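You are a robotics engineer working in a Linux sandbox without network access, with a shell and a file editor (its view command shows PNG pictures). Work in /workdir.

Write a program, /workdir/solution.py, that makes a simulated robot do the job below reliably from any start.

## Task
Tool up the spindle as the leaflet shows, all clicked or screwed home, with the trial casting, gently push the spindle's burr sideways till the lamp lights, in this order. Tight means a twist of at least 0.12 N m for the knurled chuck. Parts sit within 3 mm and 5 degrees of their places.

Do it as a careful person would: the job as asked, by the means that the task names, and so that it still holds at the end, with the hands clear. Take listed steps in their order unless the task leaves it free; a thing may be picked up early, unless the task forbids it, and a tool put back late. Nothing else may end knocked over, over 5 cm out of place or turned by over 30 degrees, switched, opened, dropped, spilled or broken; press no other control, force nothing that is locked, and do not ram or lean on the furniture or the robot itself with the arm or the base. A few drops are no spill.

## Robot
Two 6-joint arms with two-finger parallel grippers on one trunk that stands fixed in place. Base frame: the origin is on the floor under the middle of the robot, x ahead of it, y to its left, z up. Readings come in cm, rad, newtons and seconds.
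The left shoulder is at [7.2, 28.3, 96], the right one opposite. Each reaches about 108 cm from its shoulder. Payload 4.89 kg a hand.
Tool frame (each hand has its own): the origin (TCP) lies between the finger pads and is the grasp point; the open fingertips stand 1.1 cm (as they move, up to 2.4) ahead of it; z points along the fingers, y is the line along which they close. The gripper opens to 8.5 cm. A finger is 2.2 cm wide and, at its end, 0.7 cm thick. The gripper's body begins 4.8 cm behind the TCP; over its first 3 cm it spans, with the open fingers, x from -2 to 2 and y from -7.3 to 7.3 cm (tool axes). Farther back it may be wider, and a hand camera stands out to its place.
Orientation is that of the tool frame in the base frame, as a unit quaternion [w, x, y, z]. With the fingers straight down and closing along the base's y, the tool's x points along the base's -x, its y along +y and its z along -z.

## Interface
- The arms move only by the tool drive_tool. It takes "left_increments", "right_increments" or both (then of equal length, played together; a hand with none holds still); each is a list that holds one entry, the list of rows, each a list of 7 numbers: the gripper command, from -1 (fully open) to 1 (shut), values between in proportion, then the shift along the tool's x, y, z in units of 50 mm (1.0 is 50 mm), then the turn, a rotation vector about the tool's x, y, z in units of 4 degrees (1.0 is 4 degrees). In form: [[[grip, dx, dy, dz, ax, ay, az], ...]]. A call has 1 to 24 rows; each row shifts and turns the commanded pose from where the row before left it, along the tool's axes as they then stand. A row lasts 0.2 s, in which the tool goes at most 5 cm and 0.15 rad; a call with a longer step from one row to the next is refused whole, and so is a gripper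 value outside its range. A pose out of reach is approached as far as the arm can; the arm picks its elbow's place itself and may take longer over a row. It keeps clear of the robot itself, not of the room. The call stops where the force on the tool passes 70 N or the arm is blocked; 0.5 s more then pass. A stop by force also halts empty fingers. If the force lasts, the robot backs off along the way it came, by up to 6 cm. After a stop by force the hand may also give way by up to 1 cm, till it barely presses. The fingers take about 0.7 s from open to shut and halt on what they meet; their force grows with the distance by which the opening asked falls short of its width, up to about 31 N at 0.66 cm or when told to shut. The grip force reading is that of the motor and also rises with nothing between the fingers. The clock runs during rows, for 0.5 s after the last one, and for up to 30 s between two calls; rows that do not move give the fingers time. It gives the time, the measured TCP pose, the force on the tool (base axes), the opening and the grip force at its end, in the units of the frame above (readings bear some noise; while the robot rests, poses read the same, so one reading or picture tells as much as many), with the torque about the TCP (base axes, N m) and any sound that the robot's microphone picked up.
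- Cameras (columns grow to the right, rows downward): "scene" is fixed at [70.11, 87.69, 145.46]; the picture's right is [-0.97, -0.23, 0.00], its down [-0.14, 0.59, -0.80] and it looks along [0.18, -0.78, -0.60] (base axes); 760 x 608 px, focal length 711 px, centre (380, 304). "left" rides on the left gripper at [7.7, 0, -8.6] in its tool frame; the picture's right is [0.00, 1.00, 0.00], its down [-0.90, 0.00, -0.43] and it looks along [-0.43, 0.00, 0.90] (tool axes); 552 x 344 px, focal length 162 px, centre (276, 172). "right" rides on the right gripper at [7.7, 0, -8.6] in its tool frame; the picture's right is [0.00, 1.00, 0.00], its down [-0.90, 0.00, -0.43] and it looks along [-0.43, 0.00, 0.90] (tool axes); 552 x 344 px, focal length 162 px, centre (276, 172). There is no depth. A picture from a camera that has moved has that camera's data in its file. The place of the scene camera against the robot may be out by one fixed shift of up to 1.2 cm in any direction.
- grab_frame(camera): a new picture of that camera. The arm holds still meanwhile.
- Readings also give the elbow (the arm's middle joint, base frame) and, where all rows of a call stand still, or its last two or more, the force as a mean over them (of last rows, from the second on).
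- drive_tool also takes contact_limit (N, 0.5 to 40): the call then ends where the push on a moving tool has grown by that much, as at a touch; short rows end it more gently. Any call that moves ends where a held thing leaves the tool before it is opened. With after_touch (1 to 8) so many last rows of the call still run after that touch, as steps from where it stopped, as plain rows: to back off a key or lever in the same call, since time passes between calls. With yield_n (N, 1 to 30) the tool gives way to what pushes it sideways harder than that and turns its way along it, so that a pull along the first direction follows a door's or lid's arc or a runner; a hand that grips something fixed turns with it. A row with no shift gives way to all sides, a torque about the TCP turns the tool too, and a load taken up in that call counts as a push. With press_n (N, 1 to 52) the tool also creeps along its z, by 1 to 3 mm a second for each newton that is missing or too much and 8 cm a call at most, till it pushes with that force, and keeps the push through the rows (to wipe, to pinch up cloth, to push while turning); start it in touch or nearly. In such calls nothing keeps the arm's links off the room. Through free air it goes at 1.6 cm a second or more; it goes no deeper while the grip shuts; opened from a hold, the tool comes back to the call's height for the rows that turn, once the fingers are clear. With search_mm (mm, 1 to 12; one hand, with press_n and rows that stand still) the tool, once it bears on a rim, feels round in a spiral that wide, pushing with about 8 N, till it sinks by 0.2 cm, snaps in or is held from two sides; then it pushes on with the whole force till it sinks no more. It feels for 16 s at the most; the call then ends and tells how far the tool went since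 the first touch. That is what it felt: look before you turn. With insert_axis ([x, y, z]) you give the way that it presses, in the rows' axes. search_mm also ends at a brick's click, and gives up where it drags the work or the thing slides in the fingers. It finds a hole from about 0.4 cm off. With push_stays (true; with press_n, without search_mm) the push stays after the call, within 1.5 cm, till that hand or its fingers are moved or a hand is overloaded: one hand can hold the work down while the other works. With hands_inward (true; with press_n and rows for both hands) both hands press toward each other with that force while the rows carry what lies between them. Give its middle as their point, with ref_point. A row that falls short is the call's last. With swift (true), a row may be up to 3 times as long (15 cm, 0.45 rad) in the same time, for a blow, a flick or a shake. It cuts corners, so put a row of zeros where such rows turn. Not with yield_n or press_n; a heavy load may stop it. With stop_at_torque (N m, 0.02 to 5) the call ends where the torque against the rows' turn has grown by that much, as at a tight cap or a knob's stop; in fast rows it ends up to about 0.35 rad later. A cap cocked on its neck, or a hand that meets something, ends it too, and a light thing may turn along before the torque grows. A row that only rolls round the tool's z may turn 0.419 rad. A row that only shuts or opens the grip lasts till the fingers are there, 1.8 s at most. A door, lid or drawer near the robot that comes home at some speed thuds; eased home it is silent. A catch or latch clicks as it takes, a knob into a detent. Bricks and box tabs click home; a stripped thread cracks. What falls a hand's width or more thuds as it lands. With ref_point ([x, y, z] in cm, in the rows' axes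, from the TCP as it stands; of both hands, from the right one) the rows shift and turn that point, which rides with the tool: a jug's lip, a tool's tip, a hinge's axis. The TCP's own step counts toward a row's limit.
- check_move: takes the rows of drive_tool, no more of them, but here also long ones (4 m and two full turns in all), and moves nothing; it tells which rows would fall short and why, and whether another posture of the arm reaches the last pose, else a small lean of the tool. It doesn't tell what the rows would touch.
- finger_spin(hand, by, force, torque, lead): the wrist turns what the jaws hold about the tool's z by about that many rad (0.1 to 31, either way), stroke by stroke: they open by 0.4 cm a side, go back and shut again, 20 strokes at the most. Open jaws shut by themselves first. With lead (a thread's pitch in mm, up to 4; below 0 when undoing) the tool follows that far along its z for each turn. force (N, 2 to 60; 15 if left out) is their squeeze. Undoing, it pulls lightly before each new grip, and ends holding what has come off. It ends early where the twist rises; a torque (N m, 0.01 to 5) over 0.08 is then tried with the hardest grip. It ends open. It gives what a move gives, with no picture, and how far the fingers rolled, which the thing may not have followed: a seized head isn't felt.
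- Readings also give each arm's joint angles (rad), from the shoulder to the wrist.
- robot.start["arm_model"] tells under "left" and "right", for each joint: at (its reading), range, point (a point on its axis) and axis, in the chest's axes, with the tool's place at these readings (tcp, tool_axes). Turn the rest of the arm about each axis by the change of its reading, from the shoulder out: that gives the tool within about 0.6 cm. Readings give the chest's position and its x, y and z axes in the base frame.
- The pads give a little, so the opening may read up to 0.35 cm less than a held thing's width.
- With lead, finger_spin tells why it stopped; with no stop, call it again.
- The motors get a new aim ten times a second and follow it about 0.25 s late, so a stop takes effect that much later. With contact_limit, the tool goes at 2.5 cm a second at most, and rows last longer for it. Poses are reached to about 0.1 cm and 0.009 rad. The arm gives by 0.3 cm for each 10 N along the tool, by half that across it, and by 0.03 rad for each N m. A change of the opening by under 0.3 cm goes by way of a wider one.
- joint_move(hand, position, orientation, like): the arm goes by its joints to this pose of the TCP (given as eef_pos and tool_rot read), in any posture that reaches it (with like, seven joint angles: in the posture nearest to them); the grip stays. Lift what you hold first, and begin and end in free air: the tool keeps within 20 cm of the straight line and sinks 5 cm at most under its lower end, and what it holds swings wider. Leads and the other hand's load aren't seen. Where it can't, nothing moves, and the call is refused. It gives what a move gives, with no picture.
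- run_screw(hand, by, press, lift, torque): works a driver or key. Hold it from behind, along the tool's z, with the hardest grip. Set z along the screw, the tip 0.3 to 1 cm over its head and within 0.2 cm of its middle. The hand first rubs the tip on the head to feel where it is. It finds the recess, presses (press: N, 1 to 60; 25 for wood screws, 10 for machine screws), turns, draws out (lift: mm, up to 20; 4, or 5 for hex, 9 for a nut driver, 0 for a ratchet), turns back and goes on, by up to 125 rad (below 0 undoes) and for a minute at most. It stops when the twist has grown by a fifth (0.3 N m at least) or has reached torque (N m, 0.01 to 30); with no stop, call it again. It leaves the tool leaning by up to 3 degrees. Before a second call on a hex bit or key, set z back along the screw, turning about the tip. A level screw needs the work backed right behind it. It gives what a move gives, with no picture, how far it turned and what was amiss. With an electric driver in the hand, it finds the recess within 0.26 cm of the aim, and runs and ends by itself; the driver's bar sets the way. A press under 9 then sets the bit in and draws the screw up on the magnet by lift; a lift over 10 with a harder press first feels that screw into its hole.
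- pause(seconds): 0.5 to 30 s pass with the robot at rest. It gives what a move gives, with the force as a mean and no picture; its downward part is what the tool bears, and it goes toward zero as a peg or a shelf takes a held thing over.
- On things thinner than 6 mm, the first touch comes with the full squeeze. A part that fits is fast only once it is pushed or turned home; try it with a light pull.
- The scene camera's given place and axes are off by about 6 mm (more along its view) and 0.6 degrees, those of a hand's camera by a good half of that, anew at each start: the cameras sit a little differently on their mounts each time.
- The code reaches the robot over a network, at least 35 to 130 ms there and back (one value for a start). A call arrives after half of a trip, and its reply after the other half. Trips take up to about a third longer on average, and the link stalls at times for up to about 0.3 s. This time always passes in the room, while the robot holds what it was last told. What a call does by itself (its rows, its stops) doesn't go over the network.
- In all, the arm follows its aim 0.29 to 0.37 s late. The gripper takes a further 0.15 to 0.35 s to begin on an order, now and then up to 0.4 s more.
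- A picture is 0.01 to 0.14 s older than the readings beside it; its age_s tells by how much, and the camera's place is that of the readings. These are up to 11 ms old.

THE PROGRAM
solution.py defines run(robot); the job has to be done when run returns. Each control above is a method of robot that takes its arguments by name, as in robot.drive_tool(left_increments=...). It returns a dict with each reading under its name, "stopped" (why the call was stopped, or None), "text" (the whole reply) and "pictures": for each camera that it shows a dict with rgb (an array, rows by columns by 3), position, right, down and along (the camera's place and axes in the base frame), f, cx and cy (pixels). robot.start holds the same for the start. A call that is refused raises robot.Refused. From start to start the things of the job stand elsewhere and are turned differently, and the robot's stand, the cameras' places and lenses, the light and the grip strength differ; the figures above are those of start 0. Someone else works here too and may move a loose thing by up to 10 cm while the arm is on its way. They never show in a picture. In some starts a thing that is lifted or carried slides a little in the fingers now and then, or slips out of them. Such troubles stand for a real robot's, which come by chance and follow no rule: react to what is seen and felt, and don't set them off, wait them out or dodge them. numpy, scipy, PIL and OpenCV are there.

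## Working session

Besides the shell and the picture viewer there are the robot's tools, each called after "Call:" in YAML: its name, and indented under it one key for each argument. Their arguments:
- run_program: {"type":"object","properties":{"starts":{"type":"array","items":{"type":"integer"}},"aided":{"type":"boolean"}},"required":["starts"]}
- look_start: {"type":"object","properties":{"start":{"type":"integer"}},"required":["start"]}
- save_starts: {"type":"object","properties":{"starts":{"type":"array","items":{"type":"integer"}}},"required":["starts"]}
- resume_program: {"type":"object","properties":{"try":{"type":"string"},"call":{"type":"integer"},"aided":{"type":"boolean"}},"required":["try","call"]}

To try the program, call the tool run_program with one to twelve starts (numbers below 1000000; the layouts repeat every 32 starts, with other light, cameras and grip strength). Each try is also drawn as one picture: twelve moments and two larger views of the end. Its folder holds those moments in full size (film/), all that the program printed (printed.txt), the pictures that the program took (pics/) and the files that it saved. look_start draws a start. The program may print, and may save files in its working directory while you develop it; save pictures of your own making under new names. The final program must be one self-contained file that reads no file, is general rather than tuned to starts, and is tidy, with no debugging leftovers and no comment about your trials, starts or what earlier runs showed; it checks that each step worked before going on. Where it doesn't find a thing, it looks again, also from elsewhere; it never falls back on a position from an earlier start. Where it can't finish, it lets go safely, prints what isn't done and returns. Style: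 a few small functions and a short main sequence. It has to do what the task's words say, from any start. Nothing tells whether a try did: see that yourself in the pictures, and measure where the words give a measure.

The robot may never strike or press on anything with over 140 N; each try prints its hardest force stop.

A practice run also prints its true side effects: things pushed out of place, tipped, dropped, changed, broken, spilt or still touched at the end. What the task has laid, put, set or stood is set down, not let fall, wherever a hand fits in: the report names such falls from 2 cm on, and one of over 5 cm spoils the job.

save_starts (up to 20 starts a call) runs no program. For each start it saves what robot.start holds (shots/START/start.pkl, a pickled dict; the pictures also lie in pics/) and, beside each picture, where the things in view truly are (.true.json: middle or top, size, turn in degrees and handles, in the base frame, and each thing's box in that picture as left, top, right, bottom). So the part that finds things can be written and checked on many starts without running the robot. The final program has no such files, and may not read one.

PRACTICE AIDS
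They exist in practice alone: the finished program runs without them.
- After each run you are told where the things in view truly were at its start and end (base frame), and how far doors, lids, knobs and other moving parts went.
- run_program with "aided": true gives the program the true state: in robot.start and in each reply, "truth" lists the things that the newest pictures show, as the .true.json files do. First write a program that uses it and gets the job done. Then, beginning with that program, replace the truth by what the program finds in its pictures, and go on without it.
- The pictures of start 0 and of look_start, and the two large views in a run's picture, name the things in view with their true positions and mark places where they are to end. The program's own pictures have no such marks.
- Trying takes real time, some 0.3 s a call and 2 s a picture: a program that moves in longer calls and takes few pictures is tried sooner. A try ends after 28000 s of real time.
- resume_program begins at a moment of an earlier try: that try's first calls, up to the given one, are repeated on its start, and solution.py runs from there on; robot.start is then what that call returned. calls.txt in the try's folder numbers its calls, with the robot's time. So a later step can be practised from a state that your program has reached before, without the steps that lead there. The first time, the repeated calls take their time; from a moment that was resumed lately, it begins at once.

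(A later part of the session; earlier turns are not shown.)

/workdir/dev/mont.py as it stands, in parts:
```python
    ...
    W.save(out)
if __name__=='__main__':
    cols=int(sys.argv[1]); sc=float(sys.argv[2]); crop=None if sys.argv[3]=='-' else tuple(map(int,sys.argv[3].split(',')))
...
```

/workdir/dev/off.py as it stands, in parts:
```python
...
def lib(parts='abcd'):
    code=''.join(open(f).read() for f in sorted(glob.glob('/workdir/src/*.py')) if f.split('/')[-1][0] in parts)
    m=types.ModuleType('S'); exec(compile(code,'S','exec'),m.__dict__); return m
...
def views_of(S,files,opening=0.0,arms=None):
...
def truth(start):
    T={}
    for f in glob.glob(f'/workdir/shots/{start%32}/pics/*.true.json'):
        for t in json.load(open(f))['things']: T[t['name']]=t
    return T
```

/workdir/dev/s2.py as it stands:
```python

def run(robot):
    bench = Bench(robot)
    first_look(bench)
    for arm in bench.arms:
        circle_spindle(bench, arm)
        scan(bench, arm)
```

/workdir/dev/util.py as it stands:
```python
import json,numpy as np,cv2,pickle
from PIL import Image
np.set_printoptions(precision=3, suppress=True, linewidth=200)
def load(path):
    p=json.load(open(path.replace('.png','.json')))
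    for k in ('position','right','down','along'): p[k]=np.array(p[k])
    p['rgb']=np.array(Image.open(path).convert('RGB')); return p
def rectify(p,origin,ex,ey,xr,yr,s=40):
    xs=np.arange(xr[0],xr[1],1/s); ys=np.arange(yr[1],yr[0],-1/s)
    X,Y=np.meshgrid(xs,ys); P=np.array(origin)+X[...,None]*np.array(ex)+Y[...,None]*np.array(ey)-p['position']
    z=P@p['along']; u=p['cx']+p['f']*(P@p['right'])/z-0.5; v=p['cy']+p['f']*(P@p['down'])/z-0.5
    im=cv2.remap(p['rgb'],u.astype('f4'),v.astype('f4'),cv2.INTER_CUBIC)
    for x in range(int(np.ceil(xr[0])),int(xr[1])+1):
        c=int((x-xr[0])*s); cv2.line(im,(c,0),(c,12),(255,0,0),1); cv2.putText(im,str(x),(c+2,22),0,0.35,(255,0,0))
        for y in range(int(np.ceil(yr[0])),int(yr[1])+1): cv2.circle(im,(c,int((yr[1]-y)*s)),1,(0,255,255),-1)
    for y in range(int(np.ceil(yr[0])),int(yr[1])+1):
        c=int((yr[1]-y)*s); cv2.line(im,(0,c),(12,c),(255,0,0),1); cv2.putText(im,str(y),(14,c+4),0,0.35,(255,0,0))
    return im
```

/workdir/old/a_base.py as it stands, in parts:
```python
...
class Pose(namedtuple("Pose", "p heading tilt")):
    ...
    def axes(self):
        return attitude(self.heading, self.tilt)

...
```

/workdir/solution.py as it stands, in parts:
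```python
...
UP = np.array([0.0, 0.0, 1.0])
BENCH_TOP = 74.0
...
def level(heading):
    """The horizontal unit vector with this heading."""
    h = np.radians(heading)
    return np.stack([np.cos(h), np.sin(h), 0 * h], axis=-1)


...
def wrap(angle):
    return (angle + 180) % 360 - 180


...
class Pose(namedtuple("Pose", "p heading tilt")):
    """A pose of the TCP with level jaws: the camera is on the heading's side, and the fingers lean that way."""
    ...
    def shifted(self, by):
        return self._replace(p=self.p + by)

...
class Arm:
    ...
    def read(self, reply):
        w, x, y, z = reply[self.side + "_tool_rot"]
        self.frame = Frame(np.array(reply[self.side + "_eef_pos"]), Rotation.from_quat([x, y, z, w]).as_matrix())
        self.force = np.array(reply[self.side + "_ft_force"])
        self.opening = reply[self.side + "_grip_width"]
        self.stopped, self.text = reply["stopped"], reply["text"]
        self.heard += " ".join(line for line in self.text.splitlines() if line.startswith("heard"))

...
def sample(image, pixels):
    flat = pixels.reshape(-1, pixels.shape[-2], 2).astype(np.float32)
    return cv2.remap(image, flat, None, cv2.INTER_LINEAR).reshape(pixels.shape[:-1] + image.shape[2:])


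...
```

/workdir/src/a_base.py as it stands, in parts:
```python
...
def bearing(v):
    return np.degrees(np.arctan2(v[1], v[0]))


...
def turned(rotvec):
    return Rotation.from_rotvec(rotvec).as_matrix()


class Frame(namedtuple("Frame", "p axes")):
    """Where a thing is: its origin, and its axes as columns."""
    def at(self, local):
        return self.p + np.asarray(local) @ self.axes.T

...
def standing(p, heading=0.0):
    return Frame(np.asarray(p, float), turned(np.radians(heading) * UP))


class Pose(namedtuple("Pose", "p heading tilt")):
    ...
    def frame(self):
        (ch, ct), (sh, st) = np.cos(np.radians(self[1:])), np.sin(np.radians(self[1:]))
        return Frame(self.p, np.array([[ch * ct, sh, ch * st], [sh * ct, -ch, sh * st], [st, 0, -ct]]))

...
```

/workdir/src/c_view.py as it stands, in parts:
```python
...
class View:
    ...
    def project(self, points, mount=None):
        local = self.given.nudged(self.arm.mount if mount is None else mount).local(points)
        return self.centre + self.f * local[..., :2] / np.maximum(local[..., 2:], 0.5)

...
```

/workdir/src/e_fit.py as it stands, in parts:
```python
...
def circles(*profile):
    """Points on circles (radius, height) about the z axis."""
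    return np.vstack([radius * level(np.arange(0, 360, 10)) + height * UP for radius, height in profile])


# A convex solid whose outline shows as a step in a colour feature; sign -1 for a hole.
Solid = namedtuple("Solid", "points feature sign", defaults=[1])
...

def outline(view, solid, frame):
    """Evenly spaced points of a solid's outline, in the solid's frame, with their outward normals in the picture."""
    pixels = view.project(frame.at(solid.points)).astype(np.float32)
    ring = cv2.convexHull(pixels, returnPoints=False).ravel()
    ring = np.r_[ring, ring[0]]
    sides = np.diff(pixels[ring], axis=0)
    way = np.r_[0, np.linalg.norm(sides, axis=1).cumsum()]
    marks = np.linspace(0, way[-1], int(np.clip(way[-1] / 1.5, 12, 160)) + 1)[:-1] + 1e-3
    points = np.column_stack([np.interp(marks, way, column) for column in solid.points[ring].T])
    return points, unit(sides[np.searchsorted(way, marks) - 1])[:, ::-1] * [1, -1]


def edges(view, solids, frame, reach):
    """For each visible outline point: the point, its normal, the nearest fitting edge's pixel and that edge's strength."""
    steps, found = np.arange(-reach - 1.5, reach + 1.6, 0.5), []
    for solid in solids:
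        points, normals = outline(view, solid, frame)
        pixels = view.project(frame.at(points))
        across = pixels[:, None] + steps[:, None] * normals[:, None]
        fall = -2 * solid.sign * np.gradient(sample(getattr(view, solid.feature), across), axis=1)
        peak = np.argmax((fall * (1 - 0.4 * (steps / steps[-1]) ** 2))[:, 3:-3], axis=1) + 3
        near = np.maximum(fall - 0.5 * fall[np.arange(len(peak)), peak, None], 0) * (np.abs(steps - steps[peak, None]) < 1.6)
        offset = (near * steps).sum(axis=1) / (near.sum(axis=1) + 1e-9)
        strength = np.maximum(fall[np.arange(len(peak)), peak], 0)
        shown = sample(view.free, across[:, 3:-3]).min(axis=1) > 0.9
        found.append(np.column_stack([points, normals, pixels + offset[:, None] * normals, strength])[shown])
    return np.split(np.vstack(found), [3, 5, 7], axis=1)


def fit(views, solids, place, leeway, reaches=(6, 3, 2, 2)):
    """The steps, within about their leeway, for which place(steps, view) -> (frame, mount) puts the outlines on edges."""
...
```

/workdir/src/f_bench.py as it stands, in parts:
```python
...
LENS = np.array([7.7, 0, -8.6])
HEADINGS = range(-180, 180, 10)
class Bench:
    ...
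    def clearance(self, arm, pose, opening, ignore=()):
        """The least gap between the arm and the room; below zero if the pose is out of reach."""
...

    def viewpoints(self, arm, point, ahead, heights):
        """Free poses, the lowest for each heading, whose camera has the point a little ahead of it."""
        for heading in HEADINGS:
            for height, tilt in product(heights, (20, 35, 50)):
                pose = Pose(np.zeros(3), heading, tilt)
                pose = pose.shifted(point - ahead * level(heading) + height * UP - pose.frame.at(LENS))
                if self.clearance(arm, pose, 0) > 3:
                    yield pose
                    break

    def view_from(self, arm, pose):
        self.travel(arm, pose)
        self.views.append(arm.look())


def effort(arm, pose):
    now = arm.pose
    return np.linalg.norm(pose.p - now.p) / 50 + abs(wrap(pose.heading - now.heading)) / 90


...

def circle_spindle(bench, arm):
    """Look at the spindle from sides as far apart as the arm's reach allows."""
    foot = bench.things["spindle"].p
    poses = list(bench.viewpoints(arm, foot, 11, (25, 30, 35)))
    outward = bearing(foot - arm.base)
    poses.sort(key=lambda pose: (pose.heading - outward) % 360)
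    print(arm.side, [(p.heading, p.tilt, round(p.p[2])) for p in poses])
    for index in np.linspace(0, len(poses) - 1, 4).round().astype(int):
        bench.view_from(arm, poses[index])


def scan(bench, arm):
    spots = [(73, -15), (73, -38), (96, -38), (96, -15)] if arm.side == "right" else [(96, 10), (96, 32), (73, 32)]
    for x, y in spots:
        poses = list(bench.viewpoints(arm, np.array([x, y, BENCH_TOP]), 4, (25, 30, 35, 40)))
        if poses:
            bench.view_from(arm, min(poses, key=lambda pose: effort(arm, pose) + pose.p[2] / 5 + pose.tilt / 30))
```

View /workdir/dev/v.png

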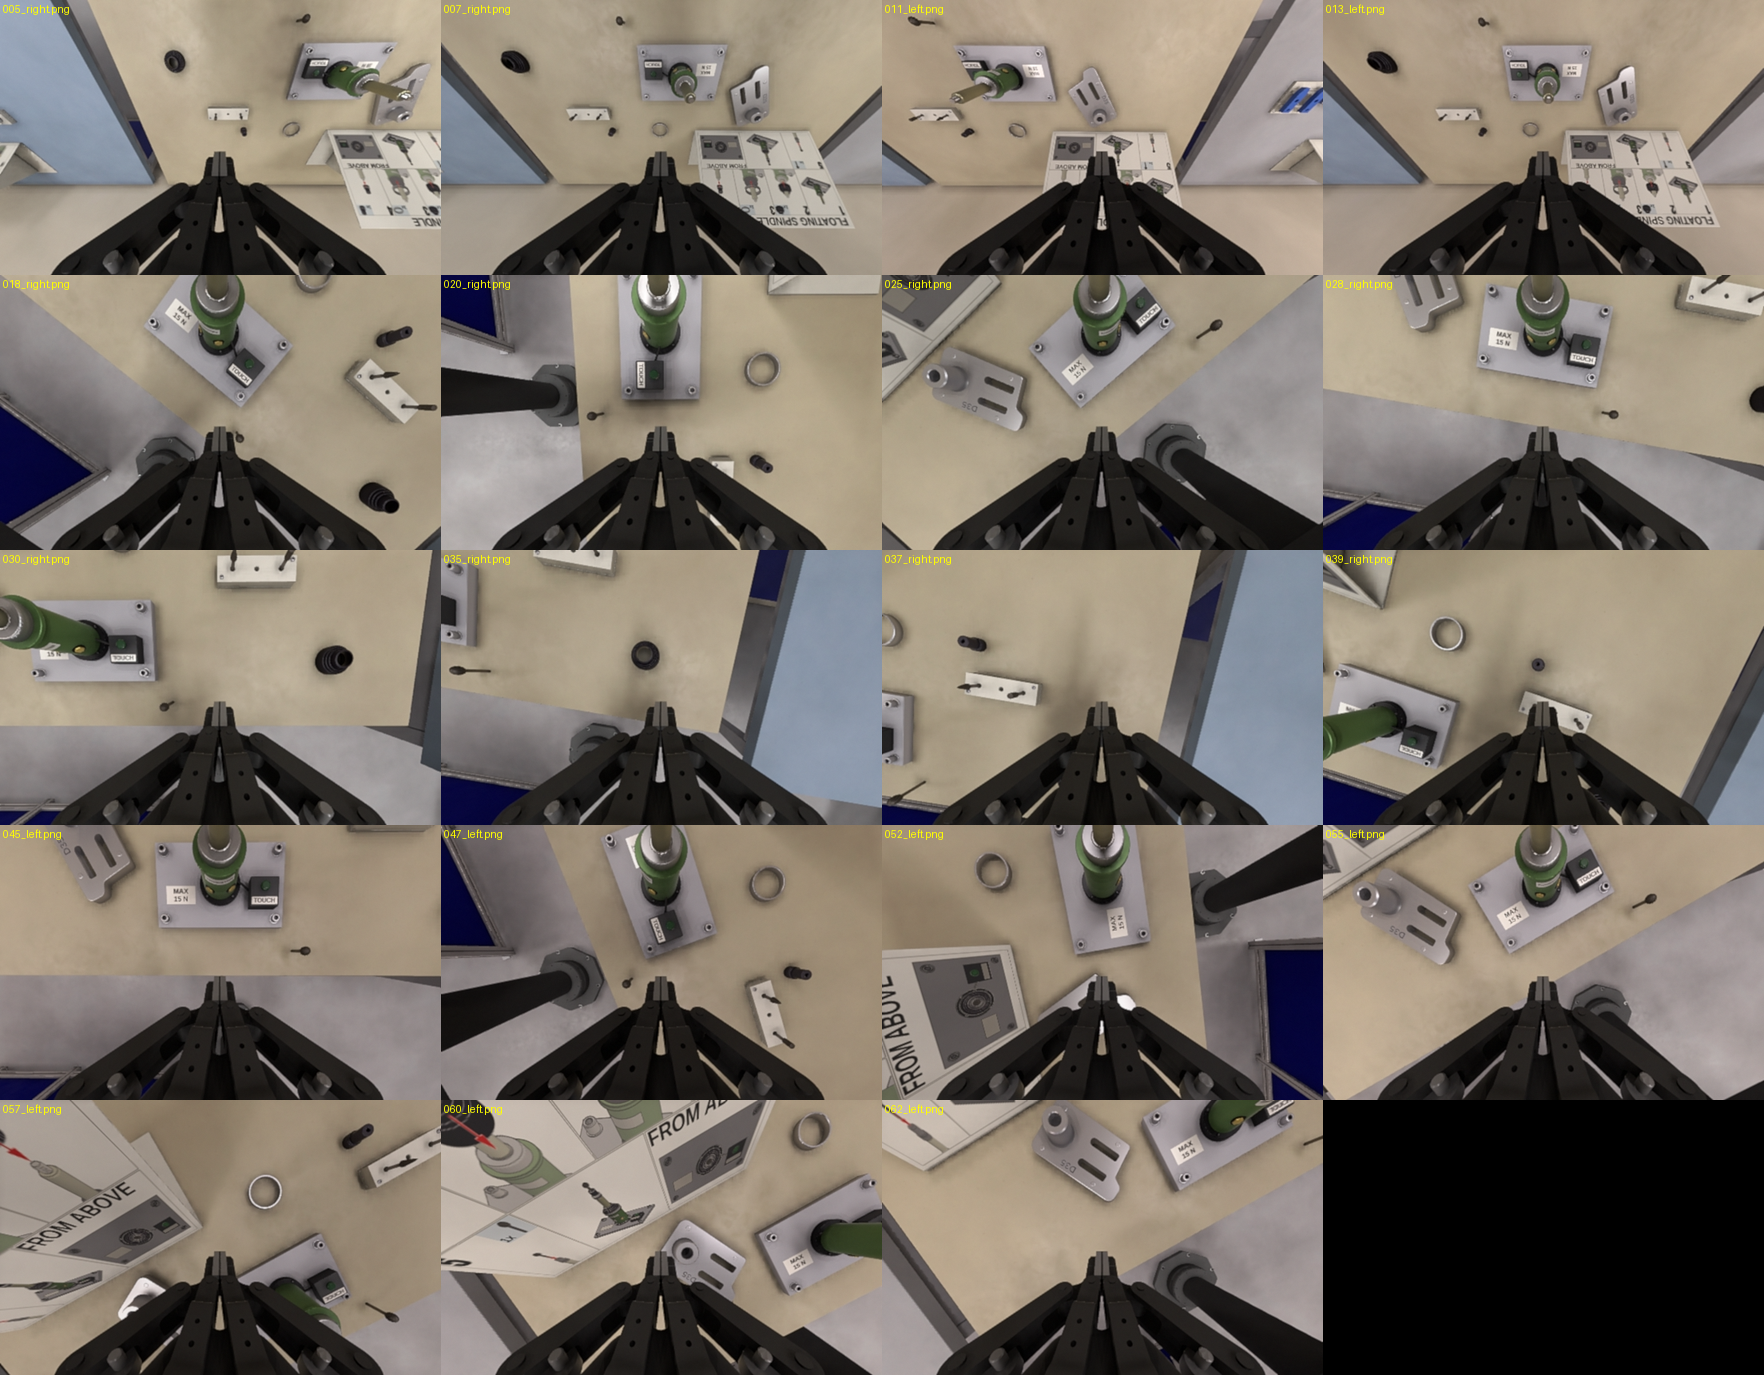

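```bash
cd /workdir; cat > dev/t2.py <<'E'
from off import *
S=lib('abcde')
def calib(V,arm,guess,free=(1,1,1)):
    def place(s,view): return S.Frame(guess.p+s[6:9],guess.axes@S.turned(s[9]*S.UP)), s[:6]
    # mount must follow for the edge search
    lee=[.4]*3+[.01]*3+[.6,.6,.4,.05]
    return place,lee
for st in (0,2,4,6):
    V,arms=views_of(S,sorted(f for f in glob.glob(f'runs/019_start{st}/pics/*.png') if '000_' not in f)); T=truth(st)
    c=T['test spindle']['centre']
    for side,arm in arms.items():
        W=[v for v in V if v.arm is arm]
        for sel in (W,W[:6],W[2:6]):
            arm.mount=np.zeros(6)
            g=S.standing([c[0]+.2,c[1]-.2,74],-88)
            t=time.time()
            for it in range(2):
                m0=arm.mount.copy()
                place=lambda s,view:(S.Frame(g.p+s[6:9],g.axes@S.turned(s[9]*S.UP)), m0+s[:6])
                s,res=S.fit(sel,S.PLATE,place,[.4]*3+[.01]*3+[.6,.6,.4,.05],(6,3) if it==0 else (2,2))
                g,arm.mount=place(s,None)
            print(st,side,len(sel),'spindle err',g.p-[c[0],c[1],74],round(S.bearing(g.axes[:,0]),2),'mount',arm.mount[:3],np.degrees(arm.mount[3:]),'n',len(res),'med',np.median(abs(res)).round(2),'mean',np.median(res).round(2),round(time.time()-t,1))
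E
python3 dev/t2.py
```

```text
0 left 9 spindle err [-0.052 -0.094  0.05 ] -90.03 mount [-0.056 -0.469 -0.001] [-0.013 -0.227  0.034] n 1185 med 0.16 mean 0.0 0.6
0 left 6 spindle err [-0.057 -0.099  0.064] -89.9 mount [ 0.002 -0.451  0.01 ] [ 0.045 -0.272 -0.114] n 891 med 0.14 mean 0.0 0.4
0 left 4 spindle err [-0.06  -0.087  0.079] -90.19 mount [-0.033 -0.416  0.016] [ 0.125 -0.354  0.17 ] n 570 med 0.15 mean -0.0 0.3
0 right 10 spindle err [ 0.112 -0.059  0.1  ] -89.95 mount [ 0.244  0.061 -0.14 ] [0.316 0.166 0.28 ] n 1294 med 0.16 mean 0.03 0.7
0 right 6 spindle err [ 0.12  -0.054  0.123] -89.92 mount [ 0.266 -0.019 -0.22 ] [0.134 0.154 0.223] n 897 med 0.12 mean 0.03 0.4
0 right 4 spindle err [ 0.116 -0.06  -0.002] -89.71 mount [ 0.284  0.039 -0.05 ] [0.299 0.221 0.028] n 574 med 0.11 mean 0.0 0.2
2 left 9 spindle err [-0.037 -0.092  0.275] -90.1 mount [-0.331 -0.194  0.273] [0.02  0.008 0.155] n 1141 med 0.21 mean 0.06 0.7
2 left 6 spindle err [-0.051 -0.131  0.332] -90.09 mount [-0.337 -0.124  0.205] [0.046 0.032 0.215] n 878 med 0.17 mean 0.03 0.4
2 left 4 spindle err [-0.035 -0.081  0.618] -89.92 mount [-0.238 -0.195 -0.095] [-0.074 -0.101 -0.09 ] n 558 med 0.13 mean 0.01 0.3
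2 right 10 spindle err [ 0.175 -0.016 -0.216] -89.89 mount [-0.079  0.068  0.305] [ 0.381 -0.225 -0.201] n 1309 med 0.17 mean 0.03 0.6
2 right 6 spindle err [ 0.17  -0.003 -0.111] -89.61 mount [-0.097 -0.043  0.131] [ 0.076 -0.075 -0.432] n 884 med 0.14 mean 0.04 0.4
2 right 4 spindle err [ 0.183 -0.016 -0.04 ] -87.73 mount [ 0.262 -0.034  0.073] [ 0.102  0.119 -2.26 ] n 565 med 0.12 mean 0.01 0.2
4 left 9 spindle err [0.014 0.041 0.015] -90.01 mount [-0.276  0.115 -0.555] [-0.182 -0.095  0.151] n 1144 med 0.14 mean 0.0 0.8
4 left 6 spindle err [ 0.013  0.04  -0.006] -90.04 mount [-0.26   0.128 -0.522] [-0.159 -0.135  0.176] n 885 med 0.1 mean -0.0 0.4
4 left 4 spindle err [ 0.009  0.033 -0.   ] -89.99 mount [-0.175  0.135 -0.539] [-0.172 -0.256  0.083] n 565 med 0.12 mean 0.01 0.3
4 right 10 spindle err [-0.09   0.065 -0.199] -89.93 mount [ 0.219 -0.4    1.043] [-0.237  0.142 -0.151] n 1228 med 0.15 mean -0.02 0.9
4 right 6 spindle err [-0.095  0.075 -0.32 ] -89.93 mount [ 0.213 -0.27   1.258] [ 0.117  0.15  -0.127] n 857 med 0.13 mean -0.03 0.4
4 right 4 spindle err [-0.093  0.071 -0.004] -90.15 mount [ 0.208 -0.294  0.903] [-0.023  0.052  0.083] n 539 med 0.12 mean 0.0 0.3
6 left 9 spindle err [-0.032  0.047 -0.018] -90.03 mount [-0.038 -0.086 -0.004] [-0.061  0.278 -0.064] n 1188 med 0.15 mean 0.0 0.5
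6 left 6 spindle err [-0.034  0.038 -0.101] -90.06 mount [-0.023  0.059  0.163] [ 0.25   0.266 -0.065] n 883 med 0.14 mean -0.0 0.5
6 left 4 spindle err [-0.028  0.06  -0.057] -86.93 mount [ 0.725 -0.082  0.025] [-0.031  0.241 -3.24 ] n 563 med 0.11 mean 0.01 0.3
6 right 10 spindle err [-0.059 -0.102  0.096] -89.94 mount [ 0.205 -0.103  0.046] [-0.089 -0.433  0.057] n 1285 med 0.15 mean -0.02 0.7
6 right 6 spindle err [-0.061 -0.103 -0.034] -89.87 mount [ 0.222 -0.008  0.247] [ 0.165 -0.428 -0.017] n 882 med 0.12 mean -0.0 0.4
6 right 4 spindle err [-0.06  -0.094  0.215] -90.15 mount [ 0.193 -0.035 -0.041] [ 0.039 -0.512  0.25 ] n 561 med 0.08 mean 0.0 0.2
```

```bash
cd /workdir; cat > dev/t3.py <<'E'
from off import *
S=lib('abcde')
for st in (2,4):
    V,arms=views_of(S,sorted(f for f in glob.glob(f'runs/019_start{st}/pics/*.png') if '000_' not in f)); T=truth(st)
    c=T['test spindle']['centre']
    for side,arm in arms.items():
        W=[v for v in V if v.arm is arm]
        g=S.standing([c[0]+.2,c[1]-.2,74],-88)
        for it in range(3):
            m0=arm.mount.copy()
            place=lambda s,view:(S.Frame(g.p+s[6:9],g.axes@S.turned(s[9]*S.UP)), m0+s[:6])
            s,res=S.fit(W,S.PLATE,place,[.4]*3+[.01]*3+[.6,.6,.001,.05],(6,3) if it==0 else (2,2))
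            g,arm.mount=place(s,None)
        print(st,side,g.p-[c[0],c[1],74],arm.mount[:3],np.degrees(arm.mount[3:]))
        for v in W:
            place=lambda s,view:(S.Frame(g.p+s[:3],g.axes@S.turned(s[3]*S.UP)), None)
            try: s,res=S.fit([v],S.PLATE,place,[.3,.3,.3,.02],(2,2))
            except Exception as e: continue
            if len(res)>60: print('   ',v.file[-13:-4],'cam',v.given.p.round(0),'d',s[:3],np.degrees(s[3]).round(2),len(res),np.median(abs(res)).round(2),json.load(open(v.file[:-3]+'json'))['age_s'])
E
python3 dev/t3.py
```

```text
2 left [-0.036 -0.103  0.   ] [-0.357 -0.198  0.562] [0.076 0.151 0.009]
    /011_left cam [ 66.  33. 114.] d [ 0.354 -0.626 -0.628] 0.11 160 0.07 0.116
    /014_left cam [ 67.   7. 114.] d [ 0.135 -0.058 -0.008] 0.13 160 0.09 0.116
    /044_left cam [69.  3. 99.] d [ 0.041 -0.003 -0.052] 0.06 160 0.11 0.097
    /046_left cam [75. -6. 99.] d [ 0.004  0.008 -0.003] -0.02 135 0.08 0.104
    /050_left cam [80. 14. 99.] d [-0.011  0.044  0.005] -0.03 119 0.08 0.107
    /053_left cam [70.  9. 99.] d [ 0.084 -0.007  0.078] 0.06 143 0.08 0.09
    /055_left cam [93. 12. 99.] d [-0.373 -0.422 -0.413] -0.12 107 0.07 0.094
    /057_left cam [93. 34. 99.] d [-0.332 -0.268 -0.373] -0.03 109 0.08 0.087
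2 right [ 0.165 -0.012 -0.   ] [-0.103  0.104  0.081] [ 0.368 -0.201 -0.17 ]
    005_right cam [ 67. -23. 114.] d [ 0.138  0.181 -0.565] -0.18 160 0.13 0.091
    007_right cam [ 67.   3. 114.] d [-0.114  0.002  0.013] -0.07 160 0.14 0.121
    018_right cam [72. -4. 99.] d [-0.005  0.022  0.038] 0.01 143 0.09 0.109
    020_right cam [80. -8. 99.] d [-0.003 -0.071  0.04 ] 0.07 122 0.08 0.096
    024_right cam [72. 10. 99.] d [ 0.005  0.03  -0.015] 0.08 140 0.09 0.095
    027_right cam [69.  1. 99.] d [ 0.073 -0.008 -0.016] 0.06 160 0.12 0.096
    029_right cam [ 69. -15.  99.] d [ 0.034  0.024 -0.071] -0.08 160 0.1 0.101
    036_right cam [ 92. -38.  99.] d [-0.302  0.111 -0.283] 0.41 77 0.1 0.09
    038_right cam [ 92. -17.  99.] d [-0.181  0.226 -0.193] 0.2 141 0.1 0.104
4 left [0.014 0.041 0.   ] [-0.277  0.12  -0.535] [-0.169 -0.099  0.165]
    /011_left cam [ 67.  33. 114.] d [-0.005 -0.029  0.069] 0.04 160 0.09 0.028
    /013_left cam [ 67.   7. 114.] d [-0.012  0.039  0.054] -0.02 160 0.06 0.022
    /045_left cam [64.  0. 99.] d [ 0.038  0.006 -0.015] 0.05 160 0.09 0.024
    /047_left cam [ 68. -10.  99.] d [-0.003 -0.019 -0.031] -0.0 141 0.05 0.042
    /052_left cam [77.  9. 99.] d [-0.003  0.011 -0.003] 0.03 124 0.06 0.048
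    /055_left cam [67.  5. 99.] d [ 0.026 -0.018  0.005] 0.09 141 0.11 0.053
    /057_left cam [93. 13. 99.] d [-0.039 -0.079 -0.044] 0.09 145 0.33 0.034
    /059_left cam [93. 35. 99.] d [-0.794 -0.738 -0.77 ] 0.01 77 0.11 0.024
4 right [-0.114  0.07  -0.   ] [ 0.176 -0.427  0.815] [-0.41   0.203 -0.137]
    005_right cam [ 66. -23. 114.] d [-0.03  -0.028  0.048] 0.07 160 0.16 0.039
    007_right cam [ 67.   3. 114.] d [-0.029  0.11   0.25 ] -0.04 160 0.11 0.034
    018_right cam [66. -9. 99.] d [ 0.012 -0.    -0.034] 0.06 137 0.1 0.051
    020_right cam [ 77. -13.  99.] d [ 0.01  -0.06   0.056] -0.01 121 0.13 0.035
    025_right cam [66.  5. 99.] d [0.006 0.038 0.003] 0.05 138 0.1 0.049
    029_right cam [65. -7. 99.] d [ 0.012 -0.    -0.048] 0.05 141 0.08 0.042
    032_right cam [ 69. -17.  99.] d [ 0.002 -0.015  0.022] -0.03 130 0.11 0.039
    036_right cam [ 92. -40.  99.] d [-0.082  0.023 -0.161] -0.22 64 0.2 0.038
    039_right cam [ 92. -17.  99.] d [-0.303  0.124 -0.097] -0.02 125 0.14 0.045
```

```bash
cd /workdir; cat >> dev/off.py <<'E'
def overlay(S,v,solids,frame,reach=2,zoom=5,size=(180,130),feature=None,gain=1):
    pts,n,tg,stg=S.edges(v,solids,frame,reach)
    px=v.project(frame.at(pts)); c=(px.min(0)+px.max(0))/2 if len(px) else v.project(frame.p)
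    o=c-np.array(size)/2
    M=np.array([[zoom,0,-o[0]*zoom],[0,zoom,-o[1]*zoom]],float)
    src=v.raw if feature is None else np.dstack([np.clip(getattr(v,feature)*200+40,0,255).astype('u1')]*3)
    im=cv2.warpAffine(np.clip(src*float(gain),0,255).astype('u1'),M,(size[0]*zoom,size[1]*zoom),flags=cv2.INTER_CUBIC)
    for a,b,s in zip(px,tg,stg):
        cv2.circle(im,tuple(((a-o)*zoom).round().astype(int)),1,(0,255,0),-1)
        if s>0.03: cv2.circle(im,tuple(((b-o)*zoom).round().astype(int)),1,(255,0,0),-1)
    return im
def sheet(ims,cols,out='/workdir/dev/v.png'):
    ims=list(ims)+[np.zeros_like(ims[0])]*(-len(ims)%cols)
    Image.fromarray(np.vstack([np.hstack(ims[i:i+cols]) for i in range(0,len(ims),cols)])).save(out)
E
cat > dev/t4.py <<'E'
from off import *
S=lib('abcde')
st=2
V,arms=views_of(S,sorted(f for f in glob.glob(f'runs/019_start{st}/pics/*.png') if '000_' not in f)); T=truth(st)
arm=arms['left']; arm.mount=np.r_[-0.357,-0.198,0.562,np.radians([0.076,0.151,0.009])]
g=S.standing([80-.036,3-.103,74],-90)
W=[v for v in V if v.file[-12:-9] in('011','055')]
sheet([overlay(S,v,S.PLATE,g,feature=f) for v in W for f in (None,'cool')],2)
E
python3 dev/t4.py
```

```text
(no output)
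```

View /workdir/dev/v.png

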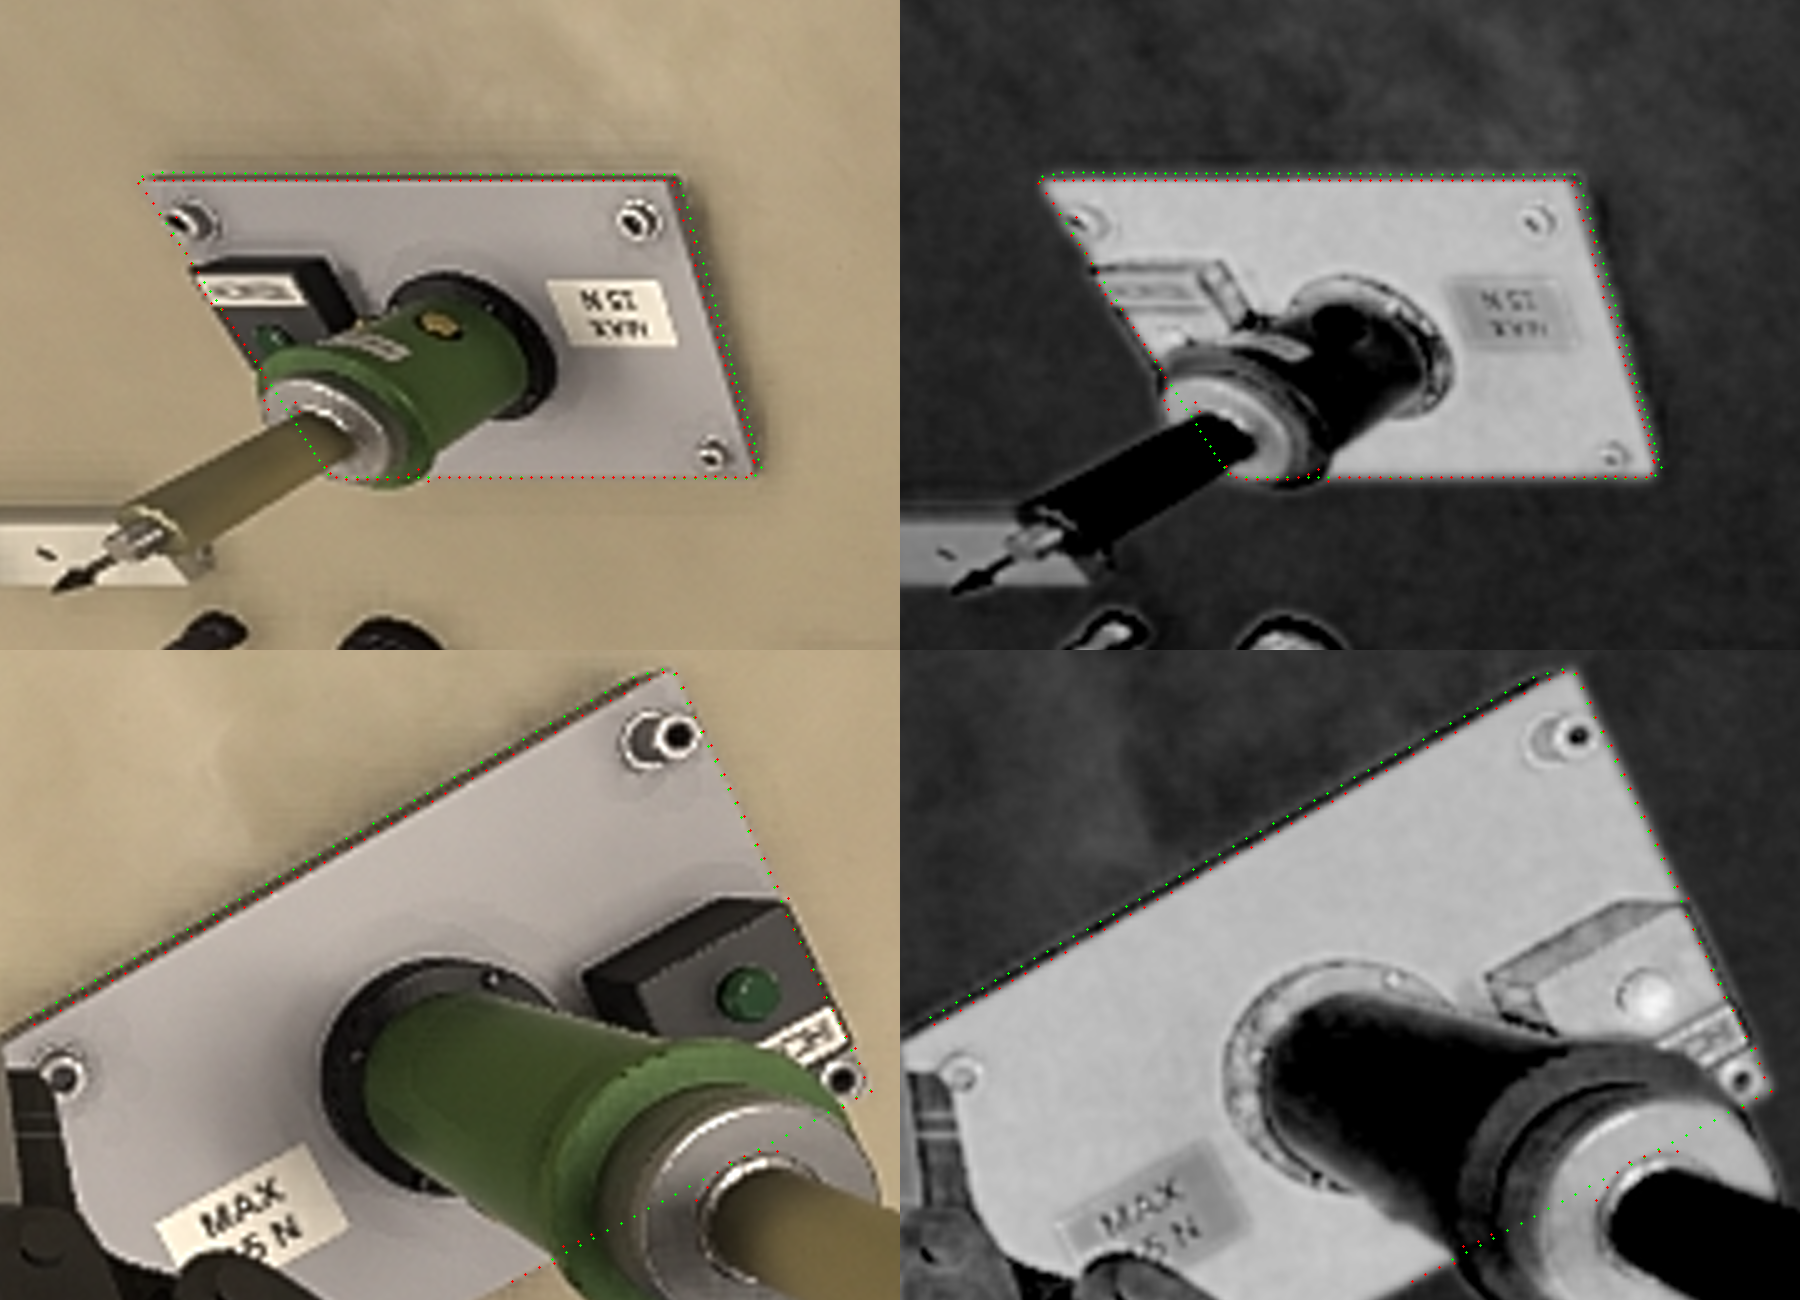

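```bash
cd /workdir; python3 - <<'E'
s=open('src/e_fit.py').read()
a=s.index('# A convex solid'); b=s.index('def outline')
s=s[:a]+'''# A convex solid whose outline shows as a step in a colour feature, between two heights; sign -1 for a hole.
Solid = namedtuple("Solid", "points feature low high sign", defaults=[-1, 99, 1])
SPINDLE = [Solid(np.array(list(product((-11, 11), (-7, 7), (0, 1.2)))), "cool", 1.19),
           Solid(circles((3.4, 1.2), (3.4, 1.8)), "dark", 1, 1.3),
           Solid(circles((2.4, 1.8), (2.4, 9)), "dark", 4, 7.5),
           Solid(circles((0.9, 11), (0.9, 17.9)), "dark", 13, 17.5)]


'''+s[b:]
s=s.replace('''        shown = sample(view.free, across[:, 3:-3]).min(axis=1) > 0.9
''','''        shown = (sample(view.free, across[:, 3:-3]).min(axis=1) > 0.9) & (solid.low < points[:, 2]) & (points[:, 2] < solid.high)
''')
open('src/e_fit.py','w').write(s)
s=open('src/f_bench.py').read()
a=s.index('    def viewpoints'); b=s.index('    def view_from')
s=s[:a]+'''    def viewpoint(self, arm, point, heading, ahead, aside, heights, tilts):
        """The first free pose whose camera has the point so far ahead of it and to its left; None if none is."""
        for height, tilt in product(heights, tilts):
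            pose = Pose(np.zeros(3), heading, tilt)
            pose = pose.shifted(point - ahead * level(heading) - aside * level(heading + 90) + height * UP - pose.frame.at(LENS))
            if self.clearance(arm, pose, 0) > 3:
                return pose
        return None

'''+s[b:]
a=s.index('def circle_spindle')
s=s[:a]+'''def circle_spindle(bench, arm):
    """Look at the spindle from sides as far apart as the arm's reach allows."""
    foot = bench.things["spindle"].p
    outward = bearing(foot - arm.base)
    for turn, ahead, aside in ((-35, 8, 3), (-35, 2, -8), (-90, 5, 6), (90, 5, -6), (35, 2, 8), (35, 8, -3)):
        headings = sorted(HEADINGS, key=lambda heading: abs(wrap(heading - outward - turn)))
        poses = (bench.viewpoint(arm, foot, heading, ahead, aside, (31, 35), (35, 45)) for heading in headings)
        bench.view_from(arm, next(filter(None, poses)))


def scan(bench, arm):
    spots = [(73, -20), (73, -38), (96, -38), (96, -15)] if arm.side == "right" else [(96, 10), (96, 32), (75, 32)]
    for x, y in spots:
        poses = [bench.viewpoint(arm, np.array([x, y, BENCH_TOP]), heading, 4, 0, (26, 32, 38), (20, 35, 50)) for heading in HEADINGS]
        if any(poses):
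            bench.view_from(arm, min(filter(None, poses), key=lambda pose: effort(arm, pose) + pose.p[2] / 5 + pose.tilt / 30))
'''
open('src/f_bench.py','w').write(s)
E
cat src/*.py dev/s2.py > solution.py
```

```text
(no output)
```

Call:
run_program:
  starts: [2,13,16]
  aided: true

```text
start 2: the program ran to its end; ended at 97 s after 55 calls; force stops 0; side effects: none; picture: runs/020_start2/film.png
truly, at the start (base frame, cm): rubber boot middle [99.9, -12.0, 75.6], turned 36.0 degrees; clamp ring middle [72.5, -34.9, 74.5], turned -151.0 degrees; knurled chuck middle [98.0, -21.9, 75.6], turned 8.0 degrees; round burr middle [92.9, -33.2, 75.6], turned -81.0 degrees; trial casting middle [90.0, 38.1, 76.3], turned -176.0 degrees; test spindle middle [80.0, 3.0, 79.4], turned -90.0 degrees; test spindle nose middle [80.0, 3.0, 88.5], turned to 0.0 degrees (shut -4.0, open 4.0)
truly, at the end (base frame, cm): rubber boot middle [99.9, -12.0, 75.6], turned 36.0 degrees; clamp ring middle [72.5, -34.9, 74.5], turned -151.0 degrees; knurled chuck middle [98.0, -21.9, 75.6], turned 8.0 degrees; round burr middle [92.9, -33.2, 75.6], turned -81.0 degrees; trial casting middle [90.0, 38.1, 76.3], turned -176.0 degrees; test spindle middle [80.0, 3.0, 79.4], turned -90.0 degrees; test spindle nose middle [80.0, 3.0, 88.5], turned to 0.0 degrees (shut -4.0, open 4.0)
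truly, parts that move: test spindle nose turns from -4 (shut) to 4 (open) degrees: 0 at the start, 0 to 0 on the way, 0 at the end; test spindle gimbal turns from -4 (shut) to 4 (open) degrees: 0 at the start, 0 to 0 on the way, 0 at the end
spindle [80.    3.25 74.  ] -87.99999999999999 0.6452628247487175
casting [90.   38.25 74.  ] -176.00000000000003 0.5675905714378753
leaflet [115.25  30.5   74.  ] -12.0 0.37851076328893424

start 13: the program ran to its end; ended at 105 s after 56 calls; force stops 0; side effects: none; picture: runs/020_start13/film.png
truly, at the start (base frame, cm): rubber boot middle [67.4, -32.1, 75.6], turned 91.0 degrees; clamp ring middle [89.7, 5.6, 74.5], turned -173.0 degrees; knurled chuck middle [93.0, -12.3, 75.6], turned -8.0 degrees; round burr middle [83.7, -37.4, 76.4], turned -156.0 degrees; trial casting middle [84.1, 23.0, 76.3], turned -35.0 degrees; test spindle middle [75.0, -2.0, 79.4], turned -90.0 degrees; test spindle nose middle [75.0, -2.0, 88.5], turned to 0.0 degrees (shut -4.0, open 4.0); test spindle gimbal middle [75.0, -2.0, 84.6], turned to 0.0 degrees (shut -4.0, open 4.0)
truly, at the end (base frame, cm): rubber boot middle [67.4, -32.1, 75.6], turned 91.0 degrees; clamp ring middle [89.7, 5.6, 74.5], turned -173.0 degrees; knurled chuck middle [93.0, -12.3, 75.6], turned -8.0 degrees; round burr middle [83.7, -37.4, 76.4], turned -156.0 degrees; trial casting middle [84.1, 23.0, 76.3], turned -35.0 degrees; test spindle middle [75.0, -2.0, 79.4], turned -90.0 degrees; test spindle nose middle [75.0, -2.0, 88.5], turned to 0.0 degrees (shut -4.0, open 4.0); test spindle gimbal middle [75.0, -2.0, 84.6], turned to 0.0 degrees (shut -4.0, open 4.0); leaflet middle [110.9, 28.8, 87.3], turned -104.0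 degrees
truly, parts that move: test spindle nose turns from -4 (shut) to 4 (open) degrees: 0 at the start, 0 to 0 on the way, 0 at the end; test spindle gimbal turns from -4 (shut) to 4 (open) degrees: 0 at the start, 0 to 0 on the way, 0 at the end
spindle [75.  -1.5 74. ] -87.99999999999999 0.6344150826862042
casting [84. 23. 74.] -36.000000000000014 0.5908529508246034
leaflet [110.75  29.25  74.  ] -12.0 0.4262987100425477

start 16: the program ran to its end; ended at 93 s after 54 calls; force stops 0; side effects: none; picture: runs/020_start16/film.png
truly, at the start (base frame, cm): rubber boot middle [69.1, -28.9, 75.6], turned -58.0 degrees; clamp ring middle [88.4, -11.7, 74.5], turned 30.0 degrees; knurled chuck middle [99.7, -35.3, 75.6], turned -66.0 degrees; round burr middle [92.1, 1.4, 76.4], turned 139.0 degrees; trial casting middle [73.4, 26.0, 76.3], turned 92.0 degrees; test spindle middle [75.0, -2.0, 79.4], turned -90.0 degrees; test spindle nose middle [75.0, -2.0, 88.5], turned to 0.0 degrees (shut -4.0, open 4.0); leaflet middle [94.6, 32.5, 87.3], turned -79.0 degrees
truly, at the end (base frame, cm): rubber boot middle [69.1, -28.9, 75.6], turned -58.0 degrees; clamp ring middle [88.4, -11.7, 74.5], turned 30.0 degrees; knurled chuck middle [99.7, -35.3, 75.6], turned -66.0 degrees; round burr middle [92.1, 1.4, 76.4], turned 139.0 degrees; trial casting middle [73.4, 26.0, 76.3], turned 92.0 degrees; test spindle middle [75.0, -2.0, 79.4], turned -90.0 degrees; leaflet middle [94.6, 32.5, 87.3], turned -79.0 degrees; test spindle nose middle [75.0, -2.0, 88.5], turned to 0.0 degrees (shut -4.0, open 4.0)
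truly, parts that move: test spindle nose turns from -4 (shut) to 4 (open) degrees: 0 at the start, 0 to 0 on the way, 0 at the end; test spindle gimbal turns from -4 (shut) to 4 (open) degrees: 0 at the start, 0 to 0 on the way, 0 at the end
spindle [75.  -1.5 74. ] -87.99999999999999 0.6284219337004154
casting [73.5 26.  74. ] 92.0 0.6599530503285723
leaflet [94.5 33.  74. ] 12.0 0.39817181168236326
```

```bash
cd /workdir; cat > dev/t3.py <<'E'
from off import *
S=lib('abcde')
def calib(W,arm,g):
    for reaches in ((6,4),(2.5,2,2)):
        m0=arm.mount.copy()
        place=lambda s,view:(S.Frame(g.p+[s[6],s[7],0],g.axes@S.turned(s[8]*S.UP)), m0+s[:6])
        s,res=S.fit(W,S.SPINDLE,place,[.4]*3+[.01]*3+[.6,.6,.05],reaches)
        g,arm.mount=place(s,None)
    return g,res
if __name__=='__main__':
  ims=[]
  for st in (2,13,16):
    V,arms=views_of(S,sorted(f for f in glob.glob(f'runs/020_start{st}/pics/*.png') if '000_' not in f)); T=truth(st)
    c=T['test spindle']['centre']
    for side,arm in arms.items():
        W=[v for v in V if v.arm is arm][:8]
        g,res=calib(W,arm,S.standing([c[0]+.2,c[1]-.2,74],-88))
        print(st,side,g.p-[c[0],c[1],74],arm.mount[:3],np.degrees(arm.mount[3:]),np.median(abs(res)))
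        for so in S.SPINDLE:
            out=[]
            for v in W[2:]:
                p,n,tg,sg=S.edges(v,[so],g,2); ok=sg[:,0]>0.05
                d=np.linalg.norm(g.at(p)-v.given.p,axis=1)/162*((tg-v.project(g.at(p)))*n).sum(1)
                out.append((round(np.median(d[ok]),2),round(np.median(abs(d[ok]-np.median(d[ok]))),2)) if ok.any() else None)
            print('    ',' '.join(f'{o[0]:+.2f}/{o[1]:.2f}' if o else '-' for o in out))
        if st==13 and side=='right': ims=[overlay(S,v,S.SPINDLE,g,zoom=3,size=(200,200)) for v in W[2:]]
  sheet(ims,3)
E
python3 dev/t3.py
```

```text
2 left [-0.018 -0.117  0.   ] [-0.405 -0.154  0.557] [0.058 0.138 0.084] 0.16754305302648498
     +0.02/0.02 +0.00/0.02 +0.03/0.03 -0.00/0.02 -0.01/0.01 -0.02/0.03
     -0.08/0.02 -0.03/0.02 -0.06/0.03 -0.05/0.02 -0.05/0.01 -0.01/0.01
     -0.20/0.18 +0.07/0.06 -0.46/0.00 +0.36/0.10 - -0.12/0.27
     +0.06/0.08 +0.13/0.08 +0.06/0.05 +0.08/0.03 +0.06/0.04 +0.07/0.06
2 right [ 0.151 -0.017  0.   ] [-0.279  0.157  0.044] [ 0.17   0.172 -0.273] 0.21864620555988584
     +0.00/0.02 +0.03/0.02 -0.04/0.07 +0.06/0.05 -0.00/0.06 +0.03/0.02
     -0.07/0.01 -0.10/0.01 +0.02/0.01 -0.14/0.03 -0.07/0.03 -0.11/0.03
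     +0.46/0.00 +0.44/0.03 - +0.45/0.02 +0.45/0.01 +0.45/0.01
     +0.01/0.05 -0.01/0.03 +0.07/0.08 +0.04/0.03 -0.01/0.12 +0.05/0.03
13 left [0.001 0.028 0.   ] [ 0.039  0.221 -0.091] [0.312 0.214 0.213] 0.14129310411247475
     +0.02/0.03 +0.01/0.03 +0.01/0.01 -0.01/0.02 -0.00/0.02 +0.01/0.02
     -0.04/0.02 -0.02/0.01 -0.05/0.03 -0.00/0.01 -0.03/0.03 -0.03/0.02
     +0.25/0.23 +0.28/0.11 -0.27/0.06 -0.02/0.00 -0.36/0.08 +0.02/0.04
     +0.08/0.02 +0.09/0.06 +0.15/0.03 +0.12/0.09 +0.09/0.05 +0.08/0.06
13 right [0.004 0.179 0.   ] [-0.238  0.096  0.574] [ 0.466 -0.107 -0.332] 0.20384344134339336
     -0.00/0.03 +0.03/0.02 -0.01/0.03 +0.04/0.08 +0.03/0.03 +0.02/0.05
     -0.03/0.02 -0.11/0.02 -0.05/0.01 -0.05/0.03 -0.09/0.02 -0.04/0.02
     +0.46/0.01 -0.00/0.45 +0.47/0.00 +0.30/0.14 +0.46/0.00 +0.19/0.09
     +0.04/0.04 -0.03/0.03 +0.04/0.08 +0.08/0.06 -0.02/0.14 +0.11/0.06
16 left [0.01 0.09 0.  ] [-0.087  0.026 -0.231] [-0.061  0.088  0.434] 0.1519417366079709
     +0.01/0.01 +0.02/0.02 +0.01/0.02 +0.00/0.02 -0.00/0.03 -0.01/0.03
     -0.09/0.02 -0.02/0.01 -0.12/0.04 -0.01/0.02 -0.07/0.02 -0.01/0.01
     +0.16/0.29 +0.03/0.33 -0.10/0.00 - +0.42/0.05 +0.22/0.15
     +0.04/0.04 +0.08/0.05 +0.03/0.03 +0.02/0.02 +0.08/0.05 +0.09/0.07
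16 right [-0.083 -0.013  0.   ] [-0.175 -0.01   0.699] [ 0.113 -0.121 -0.753] 0.19148738218853492
     -0.00/0.03 +0.02/0.02 -0.02/0.03 +0.05/0.03 +0.02/0.02 +0.06/0.06
     -0.01/0.01 -0.06/0.01 -0.01/0.01 -0.04/0.01 -0.09/0.01 -0.06/0.03
     +0.45/0.00 -0.46/0.03 - +0.26/0.09 -0.11/0.06 +0.42/0.05
     +0.05/0.09 -0.02/0.02 +0.04/0.06 +0.10/0.01 -0.01/0.11 +0.00/0.10
```

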